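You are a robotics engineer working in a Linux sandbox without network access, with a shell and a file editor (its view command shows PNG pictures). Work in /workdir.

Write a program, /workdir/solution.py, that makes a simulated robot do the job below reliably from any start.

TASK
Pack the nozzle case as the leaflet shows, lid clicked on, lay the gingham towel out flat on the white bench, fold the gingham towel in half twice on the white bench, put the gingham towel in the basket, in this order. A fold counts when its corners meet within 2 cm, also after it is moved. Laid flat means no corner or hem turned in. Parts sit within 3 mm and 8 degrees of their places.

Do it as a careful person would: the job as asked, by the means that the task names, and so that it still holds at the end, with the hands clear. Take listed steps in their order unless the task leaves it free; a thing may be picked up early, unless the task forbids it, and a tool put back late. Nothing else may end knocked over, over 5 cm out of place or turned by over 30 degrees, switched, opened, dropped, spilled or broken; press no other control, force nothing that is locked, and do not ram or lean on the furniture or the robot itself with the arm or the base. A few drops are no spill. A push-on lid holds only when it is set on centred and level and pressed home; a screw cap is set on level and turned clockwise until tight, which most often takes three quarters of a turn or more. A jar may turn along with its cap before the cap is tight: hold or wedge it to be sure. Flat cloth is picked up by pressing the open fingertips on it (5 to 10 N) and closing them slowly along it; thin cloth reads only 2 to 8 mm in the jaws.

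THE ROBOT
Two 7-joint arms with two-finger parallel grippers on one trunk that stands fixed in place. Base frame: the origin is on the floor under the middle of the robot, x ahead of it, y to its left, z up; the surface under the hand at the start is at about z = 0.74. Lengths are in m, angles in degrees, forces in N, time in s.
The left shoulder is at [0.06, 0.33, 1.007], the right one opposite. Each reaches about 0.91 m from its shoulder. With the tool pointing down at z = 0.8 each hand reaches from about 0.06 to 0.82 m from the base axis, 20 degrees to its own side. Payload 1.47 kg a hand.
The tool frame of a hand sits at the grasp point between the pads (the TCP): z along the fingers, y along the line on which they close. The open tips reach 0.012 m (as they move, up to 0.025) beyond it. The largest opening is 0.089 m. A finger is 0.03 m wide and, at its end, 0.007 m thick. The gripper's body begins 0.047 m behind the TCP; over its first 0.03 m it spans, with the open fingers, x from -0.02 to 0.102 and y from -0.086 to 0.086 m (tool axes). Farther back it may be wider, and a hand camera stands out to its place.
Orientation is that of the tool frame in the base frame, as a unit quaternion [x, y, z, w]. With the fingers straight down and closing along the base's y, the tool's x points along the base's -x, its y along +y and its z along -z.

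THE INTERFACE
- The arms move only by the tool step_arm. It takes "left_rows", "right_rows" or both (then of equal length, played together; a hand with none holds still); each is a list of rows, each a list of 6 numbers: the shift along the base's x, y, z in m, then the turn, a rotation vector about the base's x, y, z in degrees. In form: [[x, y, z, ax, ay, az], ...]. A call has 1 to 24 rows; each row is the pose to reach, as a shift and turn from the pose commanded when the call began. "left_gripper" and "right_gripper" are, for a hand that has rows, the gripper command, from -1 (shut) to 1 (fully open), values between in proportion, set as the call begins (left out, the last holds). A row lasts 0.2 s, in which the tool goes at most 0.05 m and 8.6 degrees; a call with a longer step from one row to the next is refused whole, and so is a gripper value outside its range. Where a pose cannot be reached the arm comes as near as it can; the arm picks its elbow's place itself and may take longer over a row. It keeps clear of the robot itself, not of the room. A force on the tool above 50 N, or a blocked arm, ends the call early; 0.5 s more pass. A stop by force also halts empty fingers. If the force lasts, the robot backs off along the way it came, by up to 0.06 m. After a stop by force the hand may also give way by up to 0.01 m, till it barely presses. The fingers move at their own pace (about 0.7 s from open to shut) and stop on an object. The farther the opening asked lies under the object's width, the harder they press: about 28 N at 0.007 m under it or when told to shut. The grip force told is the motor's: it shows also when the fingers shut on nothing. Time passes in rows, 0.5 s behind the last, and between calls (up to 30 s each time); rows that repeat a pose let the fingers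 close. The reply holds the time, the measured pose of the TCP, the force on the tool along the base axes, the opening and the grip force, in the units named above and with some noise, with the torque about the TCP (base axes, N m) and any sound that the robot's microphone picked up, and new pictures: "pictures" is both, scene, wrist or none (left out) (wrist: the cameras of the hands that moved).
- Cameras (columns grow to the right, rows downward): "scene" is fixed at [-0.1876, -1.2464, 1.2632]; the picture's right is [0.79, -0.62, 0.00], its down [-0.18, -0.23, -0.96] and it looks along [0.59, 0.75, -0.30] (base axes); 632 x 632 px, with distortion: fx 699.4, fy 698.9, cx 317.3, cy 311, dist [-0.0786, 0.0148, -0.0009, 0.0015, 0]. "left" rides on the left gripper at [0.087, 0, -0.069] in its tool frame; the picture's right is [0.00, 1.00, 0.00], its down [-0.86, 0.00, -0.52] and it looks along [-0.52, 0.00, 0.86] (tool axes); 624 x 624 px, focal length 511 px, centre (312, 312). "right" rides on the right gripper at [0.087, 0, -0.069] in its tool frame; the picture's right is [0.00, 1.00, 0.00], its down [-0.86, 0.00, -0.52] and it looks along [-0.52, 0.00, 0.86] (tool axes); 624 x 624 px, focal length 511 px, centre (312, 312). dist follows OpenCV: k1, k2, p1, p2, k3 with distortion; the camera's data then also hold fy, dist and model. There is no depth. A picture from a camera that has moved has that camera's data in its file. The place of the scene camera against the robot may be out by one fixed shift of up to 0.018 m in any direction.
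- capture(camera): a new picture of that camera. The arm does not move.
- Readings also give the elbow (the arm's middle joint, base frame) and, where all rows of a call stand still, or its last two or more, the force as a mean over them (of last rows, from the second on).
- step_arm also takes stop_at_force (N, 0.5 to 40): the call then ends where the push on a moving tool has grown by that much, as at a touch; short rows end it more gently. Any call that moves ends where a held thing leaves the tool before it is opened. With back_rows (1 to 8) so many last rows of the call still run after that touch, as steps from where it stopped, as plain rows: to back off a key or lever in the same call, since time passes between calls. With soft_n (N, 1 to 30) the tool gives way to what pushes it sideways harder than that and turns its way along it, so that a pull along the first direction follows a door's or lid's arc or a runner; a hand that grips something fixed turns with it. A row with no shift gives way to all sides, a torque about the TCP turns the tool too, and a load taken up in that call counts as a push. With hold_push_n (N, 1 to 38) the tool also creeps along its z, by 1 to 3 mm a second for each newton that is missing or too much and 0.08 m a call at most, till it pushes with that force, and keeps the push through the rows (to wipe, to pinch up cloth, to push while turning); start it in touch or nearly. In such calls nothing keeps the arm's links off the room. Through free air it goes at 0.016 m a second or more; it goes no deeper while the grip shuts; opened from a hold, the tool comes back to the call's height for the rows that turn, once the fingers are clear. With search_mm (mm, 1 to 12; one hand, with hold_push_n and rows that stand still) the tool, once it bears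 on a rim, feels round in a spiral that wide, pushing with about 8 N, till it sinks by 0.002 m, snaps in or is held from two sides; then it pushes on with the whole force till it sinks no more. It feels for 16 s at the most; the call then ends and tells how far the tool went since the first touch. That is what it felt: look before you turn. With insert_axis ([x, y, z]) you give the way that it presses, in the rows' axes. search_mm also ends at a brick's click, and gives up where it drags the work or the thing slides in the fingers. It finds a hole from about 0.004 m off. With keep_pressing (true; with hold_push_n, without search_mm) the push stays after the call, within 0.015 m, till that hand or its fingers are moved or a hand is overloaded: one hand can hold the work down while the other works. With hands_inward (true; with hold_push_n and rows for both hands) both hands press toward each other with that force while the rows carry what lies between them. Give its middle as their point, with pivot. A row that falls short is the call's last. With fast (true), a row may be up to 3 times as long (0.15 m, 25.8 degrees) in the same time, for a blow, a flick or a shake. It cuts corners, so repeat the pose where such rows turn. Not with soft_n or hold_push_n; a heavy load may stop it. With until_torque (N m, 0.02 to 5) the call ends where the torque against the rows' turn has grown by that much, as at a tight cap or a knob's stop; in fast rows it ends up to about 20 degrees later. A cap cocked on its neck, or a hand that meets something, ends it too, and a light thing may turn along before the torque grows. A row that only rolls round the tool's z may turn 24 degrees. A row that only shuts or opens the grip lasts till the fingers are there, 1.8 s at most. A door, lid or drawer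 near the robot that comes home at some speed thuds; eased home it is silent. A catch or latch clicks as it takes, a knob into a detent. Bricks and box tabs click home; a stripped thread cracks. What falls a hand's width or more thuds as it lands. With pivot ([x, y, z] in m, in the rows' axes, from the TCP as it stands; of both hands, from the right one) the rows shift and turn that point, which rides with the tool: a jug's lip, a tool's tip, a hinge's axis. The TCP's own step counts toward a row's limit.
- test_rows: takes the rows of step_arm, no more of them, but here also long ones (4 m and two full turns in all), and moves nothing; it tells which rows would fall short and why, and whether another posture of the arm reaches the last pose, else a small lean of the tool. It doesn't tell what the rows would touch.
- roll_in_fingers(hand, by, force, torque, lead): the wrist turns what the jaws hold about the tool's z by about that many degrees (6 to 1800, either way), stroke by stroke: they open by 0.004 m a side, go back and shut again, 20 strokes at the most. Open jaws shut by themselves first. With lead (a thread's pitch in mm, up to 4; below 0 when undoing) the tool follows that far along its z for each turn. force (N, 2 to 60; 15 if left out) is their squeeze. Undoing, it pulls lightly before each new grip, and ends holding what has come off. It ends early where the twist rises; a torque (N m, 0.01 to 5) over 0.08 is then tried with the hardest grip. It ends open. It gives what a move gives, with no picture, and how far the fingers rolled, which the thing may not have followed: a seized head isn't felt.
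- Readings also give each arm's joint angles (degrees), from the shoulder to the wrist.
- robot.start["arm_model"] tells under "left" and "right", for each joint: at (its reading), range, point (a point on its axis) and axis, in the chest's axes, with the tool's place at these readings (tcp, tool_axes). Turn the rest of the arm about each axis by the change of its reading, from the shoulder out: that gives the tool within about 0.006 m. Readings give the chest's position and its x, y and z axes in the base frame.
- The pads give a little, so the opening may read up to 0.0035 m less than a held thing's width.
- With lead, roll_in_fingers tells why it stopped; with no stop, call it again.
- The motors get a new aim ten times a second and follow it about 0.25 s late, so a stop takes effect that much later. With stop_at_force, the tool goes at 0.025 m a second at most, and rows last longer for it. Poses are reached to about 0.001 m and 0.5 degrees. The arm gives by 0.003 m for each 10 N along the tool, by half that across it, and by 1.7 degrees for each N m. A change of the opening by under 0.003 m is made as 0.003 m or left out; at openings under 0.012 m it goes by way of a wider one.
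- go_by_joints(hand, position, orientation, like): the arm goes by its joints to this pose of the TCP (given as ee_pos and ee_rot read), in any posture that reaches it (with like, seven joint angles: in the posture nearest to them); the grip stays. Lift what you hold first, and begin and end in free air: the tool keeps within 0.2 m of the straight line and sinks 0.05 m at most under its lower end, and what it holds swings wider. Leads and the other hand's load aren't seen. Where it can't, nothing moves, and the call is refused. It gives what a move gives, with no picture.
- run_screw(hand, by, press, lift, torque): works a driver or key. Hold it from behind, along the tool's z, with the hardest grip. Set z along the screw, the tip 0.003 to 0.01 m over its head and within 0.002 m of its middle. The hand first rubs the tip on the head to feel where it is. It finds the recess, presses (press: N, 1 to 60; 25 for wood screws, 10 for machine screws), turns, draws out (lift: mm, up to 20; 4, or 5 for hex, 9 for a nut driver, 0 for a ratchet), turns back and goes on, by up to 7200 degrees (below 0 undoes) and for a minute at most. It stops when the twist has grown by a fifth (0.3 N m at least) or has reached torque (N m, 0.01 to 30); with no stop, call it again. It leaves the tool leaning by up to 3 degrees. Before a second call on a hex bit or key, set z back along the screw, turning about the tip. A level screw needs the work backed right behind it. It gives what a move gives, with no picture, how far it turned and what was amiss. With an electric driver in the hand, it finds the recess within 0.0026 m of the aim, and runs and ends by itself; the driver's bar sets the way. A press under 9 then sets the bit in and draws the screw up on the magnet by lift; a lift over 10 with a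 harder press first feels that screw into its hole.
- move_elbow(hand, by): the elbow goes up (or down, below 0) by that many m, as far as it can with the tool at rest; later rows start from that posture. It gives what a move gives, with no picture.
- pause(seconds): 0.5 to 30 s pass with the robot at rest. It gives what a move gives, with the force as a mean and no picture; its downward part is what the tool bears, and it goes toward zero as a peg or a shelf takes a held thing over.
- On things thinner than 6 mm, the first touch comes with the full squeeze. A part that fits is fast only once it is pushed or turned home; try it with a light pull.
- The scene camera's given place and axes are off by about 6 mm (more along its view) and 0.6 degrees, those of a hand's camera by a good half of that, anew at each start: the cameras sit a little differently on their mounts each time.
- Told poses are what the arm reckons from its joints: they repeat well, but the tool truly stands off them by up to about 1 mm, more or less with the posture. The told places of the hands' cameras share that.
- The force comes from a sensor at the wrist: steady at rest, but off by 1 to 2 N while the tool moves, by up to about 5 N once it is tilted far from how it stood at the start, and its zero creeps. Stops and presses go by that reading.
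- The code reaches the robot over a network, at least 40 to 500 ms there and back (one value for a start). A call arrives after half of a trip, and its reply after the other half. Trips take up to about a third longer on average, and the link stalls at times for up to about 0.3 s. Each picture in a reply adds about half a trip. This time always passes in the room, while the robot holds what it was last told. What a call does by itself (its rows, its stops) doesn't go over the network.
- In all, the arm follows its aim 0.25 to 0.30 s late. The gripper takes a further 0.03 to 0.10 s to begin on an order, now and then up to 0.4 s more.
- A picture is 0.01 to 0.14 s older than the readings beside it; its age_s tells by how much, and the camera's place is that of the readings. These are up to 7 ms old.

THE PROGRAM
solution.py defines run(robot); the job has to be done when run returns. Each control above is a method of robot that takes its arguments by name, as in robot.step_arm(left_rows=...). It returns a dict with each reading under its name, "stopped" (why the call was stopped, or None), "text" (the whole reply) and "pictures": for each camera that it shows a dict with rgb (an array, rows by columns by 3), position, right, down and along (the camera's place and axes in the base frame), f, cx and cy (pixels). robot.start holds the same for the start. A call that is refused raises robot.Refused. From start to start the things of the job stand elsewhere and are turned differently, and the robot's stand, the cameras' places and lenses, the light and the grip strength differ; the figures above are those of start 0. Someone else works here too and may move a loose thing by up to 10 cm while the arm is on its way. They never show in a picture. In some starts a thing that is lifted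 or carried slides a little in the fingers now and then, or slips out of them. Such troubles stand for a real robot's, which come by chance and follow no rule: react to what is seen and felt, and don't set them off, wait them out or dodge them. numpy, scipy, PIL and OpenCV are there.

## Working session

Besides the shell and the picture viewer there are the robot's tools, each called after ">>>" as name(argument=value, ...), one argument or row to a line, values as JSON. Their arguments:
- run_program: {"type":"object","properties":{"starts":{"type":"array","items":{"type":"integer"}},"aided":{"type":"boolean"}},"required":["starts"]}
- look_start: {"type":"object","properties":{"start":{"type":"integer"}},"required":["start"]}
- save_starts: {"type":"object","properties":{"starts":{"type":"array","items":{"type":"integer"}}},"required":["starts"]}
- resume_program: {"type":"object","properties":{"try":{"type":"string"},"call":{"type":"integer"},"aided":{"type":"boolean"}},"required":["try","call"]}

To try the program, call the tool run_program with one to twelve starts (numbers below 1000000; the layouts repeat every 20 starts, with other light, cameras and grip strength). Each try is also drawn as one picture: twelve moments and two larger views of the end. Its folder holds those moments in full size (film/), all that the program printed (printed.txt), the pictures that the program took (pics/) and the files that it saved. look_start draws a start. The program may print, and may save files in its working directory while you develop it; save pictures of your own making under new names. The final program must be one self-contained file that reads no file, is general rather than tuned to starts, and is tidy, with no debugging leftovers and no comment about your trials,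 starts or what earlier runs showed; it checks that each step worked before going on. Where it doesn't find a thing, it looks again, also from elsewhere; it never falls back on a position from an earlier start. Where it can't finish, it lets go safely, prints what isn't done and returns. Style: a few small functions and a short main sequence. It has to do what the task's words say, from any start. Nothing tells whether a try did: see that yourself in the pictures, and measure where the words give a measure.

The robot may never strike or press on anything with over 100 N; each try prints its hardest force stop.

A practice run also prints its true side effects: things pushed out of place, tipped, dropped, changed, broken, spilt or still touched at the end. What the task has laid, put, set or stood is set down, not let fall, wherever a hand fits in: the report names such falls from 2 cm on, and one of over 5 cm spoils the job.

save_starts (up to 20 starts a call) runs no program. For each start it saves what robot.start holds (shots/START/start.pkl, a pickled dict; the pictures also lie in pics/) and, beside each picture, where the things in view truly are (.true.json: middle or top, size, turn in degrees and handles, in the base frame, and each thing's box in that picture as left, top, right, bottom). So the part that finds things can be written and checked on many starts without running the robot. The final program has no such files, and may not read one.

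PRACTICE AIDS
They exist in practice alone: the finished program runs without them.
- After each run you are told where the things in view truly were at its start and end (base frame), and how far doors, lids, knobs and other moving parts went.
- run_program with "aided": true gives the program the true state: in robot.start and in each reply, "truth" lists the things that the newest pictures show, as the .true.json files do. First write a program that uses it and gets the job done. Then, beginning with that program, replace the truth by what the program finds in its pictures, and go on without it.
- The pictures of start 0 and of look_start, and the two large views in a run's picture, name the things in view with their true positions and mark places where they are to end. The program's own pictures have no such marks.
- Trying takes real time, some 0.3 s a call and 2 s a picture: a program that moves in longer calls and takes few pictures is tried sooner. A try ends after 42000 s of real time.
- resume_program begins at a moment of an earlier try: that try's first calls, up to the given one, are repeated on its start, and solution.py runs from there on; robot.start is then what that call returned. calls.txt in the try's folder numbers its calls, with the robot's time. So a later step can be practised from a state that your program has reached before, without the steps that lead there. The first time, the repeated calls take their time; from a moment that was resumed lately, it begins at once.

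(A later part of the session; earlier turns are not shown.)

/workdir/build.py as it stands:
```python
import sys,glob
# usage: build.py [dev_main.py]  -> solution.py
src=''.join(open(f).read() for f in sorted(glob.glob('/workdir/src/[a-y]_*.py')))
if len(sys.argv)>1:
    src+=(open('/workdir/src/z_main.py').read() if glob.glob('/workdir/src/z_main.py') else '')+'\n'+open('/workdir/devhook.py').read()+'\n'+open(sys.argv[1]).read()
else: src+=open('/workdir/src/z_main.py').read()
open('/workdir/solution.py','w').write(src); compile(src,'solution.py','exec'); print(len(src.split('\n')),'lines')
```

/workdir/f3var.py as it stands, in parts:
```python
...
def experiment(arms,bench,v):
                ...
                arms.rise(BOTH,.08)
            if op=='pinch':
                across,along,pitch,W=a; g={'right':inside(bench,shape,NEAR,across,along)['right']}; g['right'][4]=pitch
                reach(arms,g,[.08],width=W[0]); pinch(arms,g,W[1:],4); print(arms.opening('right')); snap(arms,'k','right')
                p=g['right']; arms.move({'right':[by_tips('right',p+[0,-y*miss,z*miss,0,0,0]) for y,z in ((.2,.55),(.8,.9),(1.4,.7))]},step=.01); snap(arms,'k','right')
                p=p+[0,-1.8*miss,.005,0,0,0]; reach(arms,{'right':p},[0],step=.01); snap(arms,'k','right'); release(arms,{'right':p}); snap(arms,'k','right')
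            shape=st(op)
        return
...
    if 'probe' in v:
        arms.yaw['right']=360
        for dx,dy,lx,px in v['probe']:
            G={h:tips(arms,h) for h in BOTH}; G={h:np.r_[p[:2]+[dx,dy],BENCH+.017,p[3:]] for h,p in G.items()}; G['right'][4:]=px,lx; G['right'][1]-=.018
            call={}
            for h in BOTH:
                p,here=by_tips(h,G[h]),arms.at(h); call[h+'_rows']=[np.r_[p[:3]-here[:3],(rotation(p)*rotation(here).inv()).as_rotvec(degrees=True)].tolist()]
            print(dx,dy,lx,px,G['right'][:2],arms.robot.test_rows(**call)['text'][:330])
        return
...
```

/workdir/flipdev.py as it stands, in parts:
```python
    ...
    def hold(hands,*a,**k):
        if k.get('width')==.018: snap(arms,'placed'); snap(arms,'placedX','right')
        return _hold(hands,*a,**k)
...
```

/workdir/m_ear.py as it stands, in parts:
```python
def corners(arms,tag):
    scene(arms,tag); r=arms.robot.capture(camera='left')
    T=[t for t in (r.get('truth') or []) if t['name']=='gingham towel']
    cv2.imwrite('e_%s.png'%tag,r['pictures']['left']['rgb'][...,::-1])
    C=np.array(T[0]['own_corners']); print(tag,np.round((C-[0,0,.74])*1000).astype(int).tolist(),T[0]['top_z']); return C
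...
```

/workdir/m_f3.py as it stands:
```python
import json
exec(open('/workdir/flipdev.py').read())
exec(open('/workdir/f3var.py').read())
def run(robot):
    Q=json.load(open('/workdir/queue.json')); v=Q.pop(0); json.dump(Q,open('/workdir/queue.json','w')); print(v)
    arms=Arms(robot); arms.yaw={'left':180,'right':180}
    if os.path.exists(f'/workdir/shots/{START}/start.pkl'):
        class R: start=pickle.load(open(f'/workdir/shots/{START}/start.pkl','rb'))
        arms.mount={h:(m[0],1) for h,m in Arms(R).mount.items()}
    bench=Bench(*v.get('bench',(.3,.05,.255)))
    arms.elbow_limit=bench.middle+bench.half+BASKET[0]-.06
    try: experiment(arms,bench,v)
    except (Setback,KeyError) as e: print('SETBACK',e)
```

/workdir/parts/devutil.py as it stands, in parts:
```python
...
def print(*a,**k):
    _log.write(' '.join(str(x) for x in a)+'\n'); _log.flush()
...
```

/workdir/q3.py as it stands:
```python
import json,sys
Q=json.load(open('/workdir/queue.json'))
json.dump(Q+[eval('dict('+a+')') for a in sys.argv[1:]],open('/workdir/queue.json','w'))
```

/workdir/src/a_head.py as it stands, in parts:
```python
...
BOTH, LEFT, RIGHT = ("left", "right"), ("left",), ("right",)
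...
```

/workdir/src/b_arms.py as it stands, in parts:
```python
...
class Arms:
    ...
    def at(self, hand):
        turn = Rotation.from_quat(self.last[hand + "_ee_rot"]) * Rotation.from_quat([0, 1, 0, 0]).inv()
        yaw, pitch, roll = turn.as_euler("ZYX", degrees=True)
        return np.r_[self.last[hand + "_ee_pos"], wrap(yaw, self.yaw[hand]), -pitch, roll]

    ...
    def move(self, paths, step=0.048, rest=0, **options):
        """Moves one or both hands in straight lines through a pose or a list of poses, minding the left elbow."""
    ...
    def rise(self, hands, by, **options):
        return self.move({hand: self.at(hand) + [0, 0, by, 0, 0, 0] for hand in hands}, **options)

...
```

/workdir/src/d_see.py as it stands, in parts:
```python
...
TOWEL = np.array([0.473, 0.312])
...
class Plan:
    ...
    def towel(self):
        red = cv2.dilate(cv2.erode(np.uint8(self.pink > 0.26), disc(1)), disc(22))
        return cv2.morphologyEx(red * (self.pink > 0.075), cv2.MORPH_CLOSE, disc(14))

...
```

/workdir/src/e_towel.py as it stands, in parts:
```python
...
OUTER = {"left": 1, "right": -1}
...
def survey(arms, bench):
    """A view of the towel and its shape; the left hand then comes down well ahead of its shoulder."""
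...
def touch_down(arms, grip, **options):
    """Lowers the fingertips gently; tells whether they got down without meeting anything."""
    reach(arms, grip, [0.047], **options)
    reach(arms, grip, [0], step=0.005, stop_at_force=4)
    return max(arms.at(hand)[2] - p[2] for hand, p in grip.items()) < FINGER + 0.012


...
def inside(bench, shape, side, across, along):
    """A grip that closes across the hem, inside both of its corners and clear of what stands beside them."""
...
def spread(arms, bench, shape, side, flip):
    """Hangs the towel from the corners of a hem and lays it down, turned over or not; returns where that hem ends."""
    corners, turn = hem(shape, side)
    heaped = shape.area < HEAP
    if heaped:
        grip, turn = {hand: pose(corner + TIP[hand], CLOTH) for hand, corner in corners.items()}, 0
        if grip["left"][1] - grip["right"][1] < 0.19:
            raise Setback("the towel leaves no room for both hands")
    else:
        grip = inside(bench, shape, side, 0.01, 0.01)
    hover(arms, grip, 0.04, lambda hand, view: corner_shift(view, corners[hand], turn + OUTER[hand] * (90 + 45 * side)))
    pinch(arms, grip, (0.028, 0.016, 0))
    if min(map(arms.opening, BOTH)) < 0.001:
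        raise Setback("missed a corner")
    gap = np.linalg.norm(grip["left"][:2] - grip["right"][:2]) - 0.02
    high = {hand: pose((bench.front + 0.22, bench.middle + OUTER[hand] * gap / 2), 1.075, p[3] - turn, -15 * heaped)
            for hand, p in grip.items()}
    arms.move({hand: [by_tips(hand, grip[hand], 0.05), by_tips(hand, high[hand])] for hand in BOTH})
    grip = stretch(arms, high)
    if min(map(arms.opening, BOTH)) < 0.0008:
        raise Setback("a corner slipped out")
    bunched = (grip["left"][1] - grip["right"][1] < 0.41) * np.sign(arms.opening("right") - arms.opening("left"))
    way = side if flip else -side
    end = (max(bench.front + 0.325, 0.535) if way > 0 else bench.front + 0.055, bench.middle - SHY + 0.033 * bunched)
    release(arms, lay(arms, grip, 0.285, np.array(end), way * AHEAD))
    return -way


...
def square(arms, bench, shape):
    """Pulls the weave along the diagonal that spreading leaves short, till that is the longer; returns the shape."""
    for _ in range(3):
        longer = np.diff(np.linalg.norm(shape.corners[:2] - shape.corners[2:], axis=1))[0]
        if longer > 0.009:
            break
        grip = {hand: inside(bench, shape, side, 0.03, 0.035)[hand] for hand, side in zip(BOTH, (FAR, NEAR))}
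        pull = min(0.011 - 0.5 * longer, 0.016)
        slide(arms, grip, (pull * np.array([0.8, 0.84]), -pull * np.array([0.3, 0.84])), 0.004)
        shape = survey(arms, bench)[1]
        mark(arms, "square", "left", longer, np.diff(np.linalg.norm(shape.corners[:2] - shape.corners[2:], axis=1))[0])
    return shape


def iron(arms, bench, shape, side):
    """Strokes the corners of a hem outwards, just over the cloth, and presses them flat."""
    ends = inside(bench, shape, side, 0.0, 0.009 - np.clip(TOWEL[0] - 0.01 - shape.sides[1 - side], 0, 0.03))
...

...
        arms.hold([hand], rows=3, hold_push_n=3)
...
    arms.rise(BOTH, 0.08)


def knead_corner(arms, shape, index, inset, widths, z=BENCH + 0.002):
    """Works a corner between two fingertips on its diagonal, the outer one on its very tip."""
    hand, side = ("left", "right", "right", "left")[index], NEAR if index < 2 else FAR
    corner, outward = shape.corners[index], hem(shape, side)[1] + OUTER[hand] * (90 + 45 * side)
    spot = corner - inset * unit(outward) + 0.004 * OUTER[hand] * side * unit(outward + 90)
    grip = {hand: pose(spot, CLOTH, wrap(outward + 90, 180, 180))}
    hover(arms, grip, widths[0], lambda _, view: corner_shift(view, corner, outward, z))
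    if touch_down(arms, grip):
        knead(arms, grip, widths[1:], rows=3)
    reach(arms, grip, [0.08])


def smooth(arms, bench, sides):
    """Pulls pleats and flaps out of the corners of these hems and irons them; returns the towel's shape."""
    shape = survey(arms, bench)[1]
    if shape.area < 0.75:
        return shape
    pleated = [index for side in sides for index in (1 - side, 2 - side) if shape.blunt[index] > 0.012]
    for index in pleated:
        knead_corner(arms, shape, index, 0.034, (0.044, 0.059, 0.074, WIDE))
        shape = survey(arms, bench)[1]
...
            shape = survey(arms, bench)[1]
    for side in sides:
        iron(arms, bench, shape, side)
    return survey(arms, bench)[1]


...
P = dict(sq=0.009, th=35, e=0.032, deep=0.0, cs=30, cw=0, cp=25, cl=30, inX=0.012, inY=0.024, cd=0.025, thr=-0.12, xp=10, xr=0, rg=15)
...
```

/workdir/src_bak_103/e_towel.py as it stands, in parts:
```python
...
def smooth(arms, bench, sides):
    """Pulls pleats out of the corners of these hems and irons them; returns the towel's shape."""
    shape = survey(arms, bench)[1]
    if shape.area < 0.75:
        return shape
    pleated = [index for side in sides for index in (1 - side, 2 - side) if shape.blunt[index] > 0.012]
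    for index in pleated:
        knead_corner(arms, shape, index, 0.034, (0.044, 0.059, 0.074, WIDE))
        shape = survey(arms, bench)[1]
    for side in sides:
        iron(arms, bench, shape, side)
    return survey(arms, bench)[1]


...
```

View /workdir/v/a.png

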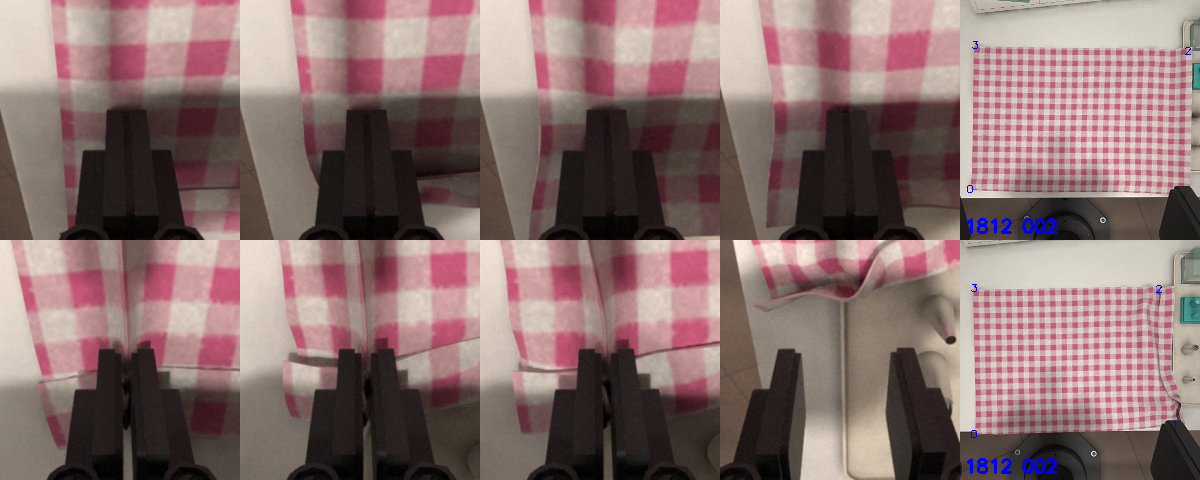

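```bash
cd /workdir
python3 - <<'E'
p='src/e_towel.py'; s=open(p).read()
s=s.replace('''        # A side that is turned over stays so in a grip round the hem; a grip from above takes the flap alone.
        flap = shape.sides[1 - side] < TOWEL[0] - 0.024
        grip = inside(bench, shape, side, *(P["peel"] if flap else (0.01, 0.01)))
''','''        grip = inside(bench, shape, side, 0.01, 0.01)
''').replace("peel=(0.028, 0.026), ","")
s=s.replace('''def knead_corner(''','''def open_side(arms, bench, shape, side, hand):
    """Strokes outwards along a hem to turn back a side that lies folded over; the other hand pins the towel."""
    short = min(TOWEL[0] - shape.sides[1 - side], 0.06)
    if touch_down(arms, inside(bench, shape, side, 0.02, short + 0.025), width=0):
        arms.hold(set(BOTH) - {hand}, rows=4, hold_push_n=10, keep_pressing=True)
        arms.hold([hand], rows=3, hold_push_n=3)
        arms.move({hand: arms.at(hand) + [0, OUTER[hand] * (short + 0.015), 0, 0, 0, 0]}, step=0.006, hold_push_n=3)
    arms.rise(BOTH, 0.08)


def knead_corner(''',1)
s=s.replace('''        shape = survey(arms, bench)[1]
    for side in sides:
        iron(''','''        shape = survey(arms, bench)[1]
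    for side, hand in product(sides, BOTH[::-1]):
        if shape.sides[1 - side] < TOWEL[0] - 0.019:
            open_side(arms, bench, shape, side, hand)
            shape = survey(arms, bench)[1]
    for side in sides:
        iron(''')
s=s.replace('"""Pulls pleats out of the corners of these hems and irons them; returns the towel\'s shape."""','"""Pulls pleats and flaps out of the corners of these hems and irons them; returns the towel\'s shape."""')
open(p,'w').write(s)
s=open('f3var.py').read()
s=s.replace("    if 'probe' in v:","""    if 'smooth' in v:
        _os=open_side
        def os2(arms,bench,shape,side,hand): print('open',side,hand,(shape.sides*1000).round(),(shape.corners[:,1]*1000).round()); _os(arms,bench,shape,side,hand)
        globals()['open_side']=os2
        shape=smooth(arms,bench,v['smooth']); print((shape.sides*1000).round(),(shape.blunt*1000).round(),(shape.corners[:,1]*1000).round()); return
    if 'probe' in v:""",1)
open('f3var.py','w').write(s)
E
grep -n "after(" m_log.py | cut -c1-260; python3 build.py m_f3.py; echo '[]' > queue.json; python3 q3.py "bench=(0.347,0.007,0.256),smooth=[1,-1]" "bench=(0.194,-0.014,0.261),smooth=[1]"; grep -n -A32 "TELL crease" runs/112_start1816/log.txt | grep -v TRUE | cut -c1-190 | head -24
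```

```text
7:def after(name,tag=None,state=None):
17:after('pinch','pinched'); after('lay','laid'); after('stretch'); after('take_crease','pinched')
18:after('spread',state=lambda b,s,side,flip:f'spread{"nf"[int(flip)]}{side}'); after('iron',state=lambda *a:'wiped'); after('knead_corner',state=lambda s,i,inset,*a:'flat' if inset<.03 else 'tease%d'%i)
19:after('fold_once',state=lambda *a:'fold1'); after('fold_again',state=lambda *a:'fold2'); after('centre'); after('square',state=lambda *a:'squared')
1316 lines
376:TELL crease 4/6 y -1 0 2 -2 x 1 0 1 -1 z 5 7 1 4 t123 o 3.0 4.2
377-    580.1 l[0.5561, 0.164, 0.95]y180 F[-0.1, -0.1, -0.4] o50.5 e[0.16, 0.31, 1.29] w0.050  
378-    581.5 r[0.4203, 0.1191, 0.7807]y401 F[-0.7, -0.7, 2.9] o4.2 e[0.25, -0.22, 1.21]   
379-    582.6 r[0.4204, 0.1187, 0.7796]y401 F[-0.8, -0.6, 1.2] o28.1 e[0.25, -0.22, 1.21] w0.028  
380-    583.9 r[0.4206, 0.1183, 0.8544]y401 F[-0.7, -0.3, 0.3] o28.1 e[0.23, -0.24, 1.23]   
381-MISS take_crease missed the crease
382-    585.0 l[0.5562, 0.1636, 0.9496]y180 F[0.0, -0.1, -0.3] o39.5 e[0.16, 0.31, 1.29] r[0.4208, 0.1188, 0.8545]y401 F[-0.9, -0.5, 0.4] o39.9 e[0.23, -0.24, 1.23] w0.040  
383-    586.0 l[0.5562, 0.1637, 0.9496]y180 F[-0.2, 0.1, -0.2] o39.5 e[0.17, 0.31, 1.28] r[0.4204, 0.1186, 0.8702]y401 F[-1.3, -0.8, 0.6] o39.9 e[0.23, -0.24, 1.24]   
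384-    587.3 l[0.5564, 0.1636, 0.9496]y180 F[0.1, 0.2, -0.3] o88.9 e[0.17, 0.31, 1.28] w0.089  
385-    589.1 l[0.5009, 0.3034, 1.0971]y180 F[0.1, -0.1, 0.0] o88.9 e[-0.01, 0.33, 1.3]   
386-    590.2 l[0.4791, 0.3579, 1.1555]y180 F[0.5, -0.2, 0.2] o88.9 e[-0.06, 0.33, 1.28]   
387-LOOK 036_left_look_around t= 591.1 real=1638 mountq 0.81
389-  > find_basket () = [ 0.5431  0.3537 -9.2726]
390-    593.1 l[0.4698, 0.297, 1.1624]y180 F[0.5, 0.3, -0.2] o88.9 e[-0.07, 0.32, 1.27] r[0.4279, 0.0232, 0.8777]y366 F[-1.1, -0.6, 0.3] o88.5 e[0.18, -0.28, 1.28] w0.089  
391-    594.8 l[0.4599, 0.2364, 1.1684]y180 F[0.3, 0.1, 0.0] o88.9 e[-0.07, 0.32, 1.28] r[0.4356, -0.0719, 0.8856]y332 F[-1.1, -0.3, 0.2] o88.5 e[0.12, -0.3, 1.3] w0.089  
392-    596.5 l[0.4513, 0.1754, 1.1749]y180 F[0.1, 0.1, -0.3] o88.9 e[-0.06, 0.32, 1.28] r[0.4436, -0.1667, 0.8931]y297 F[-0.9, -0.3, 0.5] o88.5 e[0.08, -0.31, 1.3] w0.089  
393-    598.2 l[0.4419, 0.1149, 1.1809]y180 F[0.3, 0.2, 0.4] o88.9 e[-0.05, 0.31, 1.28] r[0.4499, -0.2633, 0.9013]y263 F[-1.1, -0.3, 0.4] o88.5 e[0.06, -0.31, 1.3] w0.089  
394-    599.9 l[0.4325, 0.0538, 1.1872]y180 F[0.1, 0.0, 0.0] o88.9 e[-0.02, 0.3, 1.29] r[0.4583, -0.3578, 0.9087]y228 F[-1.2, -0.3, 0.4] o88.5 e[0.07, -0.32, 1.3] w0.089  
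395-    601.7 l[0.4224, -0.0069, 1.1934]y180 F[0.5, 0.3, 0.0] o88.9 e[0.01, 0.29, 1.3] r[0.4651, -0.4535, 0.9171]y194 F[-0.9, -0.3, -0.1] o88.5 e[0.09, -0.33, 1.3] w0.089  
396-    602.8 l[0.4194, -0.0309, 1.1962]y180 F[0.6, -0.3, 0.0] o88.9 e[0.03, 0.29, 1.3] r[0.4686, -0.4909, 0.9202]y180 F[-1.0, -0.3, 0.7] o88.5 e[0.1, -0.34, 1.3] w0.089  
397-LOOK 037_left_overview t= 606.2 real=1652 mountq 0.81
398-    608.2 l[0.5109, 0.0747, 1.0203]y180 F[0.0, -0.5, -0.1] o88.9 e[0.11, 0.3, 1.3]   
399-    609.3 l[0.5483, 0.1197, 0.9503]y180 F[0.1, -0.8, -0.4] o88.9 e[0.17, 0.29, 1.28]   
400-STATE fold2miss [68, 236, 109, 238] [18, 8, 11, 10] 0.168
```

>>> resume_program(
  try="112_start1812",
  call=106,
  aided=true,
)

```text
start 1812: the program ran to its end; ended at 282 s after 37 calls; force stops 0; side effects: none; picture: runs/117_start1812/film.png
truly, at the start (base frame, m): nozzle case middle [0.605, -0.347, 0.76], turned -91.0 degrees; large piping nozzle middle [0.521, -0.281, 0.764], turned -91.0 degrees; large piping nozzle middle [0.455, -0.323, 0.764], turned -91.0 degrees; large piping nozzle middle [0.52, -0.367, 0.764], turned -91.0 degrees; large piping nozzle middle [0.454, -0.409, 0.764], turned -91.0 degrees; small piping nozzle middle [0.456, -0.28, 0.759], turned -91.0 degrees; small piping nozzle middle [0.52, -0.324, 0.759], turned -91.0 degrees; small piping nozzle middle [0.455, -0.366, 0.759], turned -91.0 degrees; small piping nozzle middle [0.519, -0.41, 0.759], turned -91.0 degrees; nozzle case lid middle [0.69, -0.348, 0.769], turned -91.0 degrees; gingham towel middle [0.554, -0.027, 0.762], its own corners [[0.541, -0.003, 0.741], [0.623, -0.15, 0.745], [0.474, -0.132, 0.741], [0.517, 0.143, 0.761]], 21% lying open; white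 bench top [0.696, -0.005, 0.74], turned -90.0 degrees; basket top [0.534, 0.402, 0.745], turned -83.0 degrees; draining tray middle [0.565, -0.346, 0.744], turned -91.0 degrees; nozzle leaflet middle [0.863, -0.004, 0.873], turned -85.0 degrees
truly, at the end (base frame, m): nozzle case middle [0.605, -0.347, 0.76], turned -91.0 degrees; large piping nozzle middle [0.521, -0.281, 0.764], turned -91.0 degrees; large piping nozzle middle [0.455, -0.323, 0.764], turned -91.0 degrees; large piping nozzle middle [0.52, -0.367, 0.764], turned -91.0 degrees; large piping nozzle middle [0.454, -0.409, 0.764], turned -91.0 degrees; small piping nozzle middle [0.456, -0.28, 0.759], turned -91.0 degrees; small piping nozzle middle [0.52, -0.324, 0.759], turned -91.0 degrees; small piping nozzle middle [0.455, -0.366, 0.759], turned -91.0 degrees; small piping nozzle middle [0.519, -0.41, 0.759], turned -91.0 degrees; nozzle case lid middle [0.69, -0.348, 0.769], turned -91.0 degrees; gingham towel middle [0.547, 0.007, 0.741], its own corners [[0.417, 0.262, 0.741], [0.362, -0.206, 0.752], [0.673, -0.248, 0.749], [0.73, 0.22, 0.754]], 100% lying open; white bench top [0.696, -0.005, 0.74], turned -90.0 degrees; draining tray middle [0.565, -0.346, 0.744], turned -91.0 degrees; basket middle [0.534, 0.402, 0.762], turned -83.0 degrees; nozzle leaflet middle [0.863, -0.004, 0.873], turned -85.0 degrees
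{'bench': [0.347, 0.007, 0.256], 'smooth': [1, -1]}
open 1 right [442. 315. 442. 317.] [ 225. -217. -224.  218.]
[475. 313. 478. 319.] [3. 2. 4. 2.] [ 259. -213. -251.  223.]
```

>>> resume_program(
  try="112_start1813",
  call=56,
  aided=true,
)

```text
start 1813: the program ran to its end; ended at 192 s after 45 calls; force stops 0; side effects: none; picture: runs/118_start1813/film.png
truly, at the start (base frame, m): nozzle case middle [0.453, -0.385, 0.76], turned -93.0 degrees; large piping nozzle middle [0.372, -0.316, 0.764], turned -93.0 degrees; large piping nozzle middle [0.305, -0.355, 0.764], turned -93.0 degrees; large piping nozzle middle [0.367, -0.402, 0.764], turned -93.0 degrees; large piping nozzle middle [0.3, -0.441, 0.764], turned -93.0 degrees; small piping nozzle middle [0.307, -0.312, 0.759], turned -93.0 degrees; small piping nozzle middle [0.37, -0.359, 0.759], turned -93.0 degrees; small piping nozzle middle [0.302, -0.398, 0.759], turned -93.0 degrees; small piping nozzle middle [0.365, -0.445, 0.759], turned -93.0 degrees; nozzle case lid middle [0.538, -0.39, 0.769], turned -93.0 degrees; gingham towel middle [0.404, -0.027, 0.762], its own corners [[0.391, -0.003, 0.741], [0.473, -0.15, 0.745], [0.324, -0.132, 0.741], [0.367, 0.143, 0.761]], 21% lying open; white bench top [0.546, -0.005, 0.74], turned -90.0 degrees; draining tray middle [0.413, -0.383, 0.744], turned -93.0 degrees; nozzle leaflet middle [0.716, -0.041, 0.873], turned -84.0 degrees; basket middle [0.399, 0.371, 0.762], turned -89.0 degrees
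truly, at the end (base frame, m): nozzle case middle [0.453, -0.385, 0.76], turned -93.0 degrees; large piping nozzle middle [0.342, -0.31, 0.764], turned -92.0 degrees; large piping nozzle middle [0.305, -0.355, 0.764], turned -93.0 degrees; large piping nozzle middle [0.367, -0.402, 0.764], turned -93.0 degrees; large piping nozzle middle [0.3, -0.441, 0.764], turned -93.0 degrees; small piping nozzle middle [0.307, -0.312, 0.759], turned -93.0 degrees; small piping nozzle middle [0.37, -0.359, 0.759], turned -93.0 degrees; small piping nozzle middle [0.302, -0.398, 0.759], turned -93.0 degrees; small piping nozzle middle [0.365, -0.445, 0.759], turned -93.0 degrees; nozzle case lid middle [0.538, -0.39, 0.769], turned -93.0 degrees; gingham towel middle [0.386, -0.068, 0.742], its own corners [[0.235, 0.167, 0.741], [0.225, -0.245, 0.745], [0.529, -0.216, 0.754], [0.545, 0.155, 0.755]], 90% lying open; white bench top [0.546, -0.005, 0.74], turned -90.0 degrees; draining tray middle [0.413, -0.383, 0.744], turned -93.0 degrees; basket middle [0.399, 0.371, 0.762], turned -89.0 degrees; nozzle leaflet middle [0.716, -0.041, 0.873], turned -84.0 degrees; purple t-shirt middle [0.703, 0.413, 0.776], its own corners (two of the hem, then the upper outer ends) [[0.71, 0.333, 0.745], [0.701, 0.406, 0.745], [0.803, 0.461, 0.745], [0.628, 0.358, 0.745]], the middle of its top edge [0.728, 0.497, 0.749], 21% lying open
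{'bench': [0.194, -0.014, 0.261], 'smooth': [1]}
open 1 right [428. 311. 425. 313.] [ 170. -258. -265.  160.]
open 1 left [433. 313. 423. 313.] [ 165. -268. -266.  157.]
[443. 318. 421. 314.] [3. 2. 3. 3.] [ 168. -275. -264.  157.]
```

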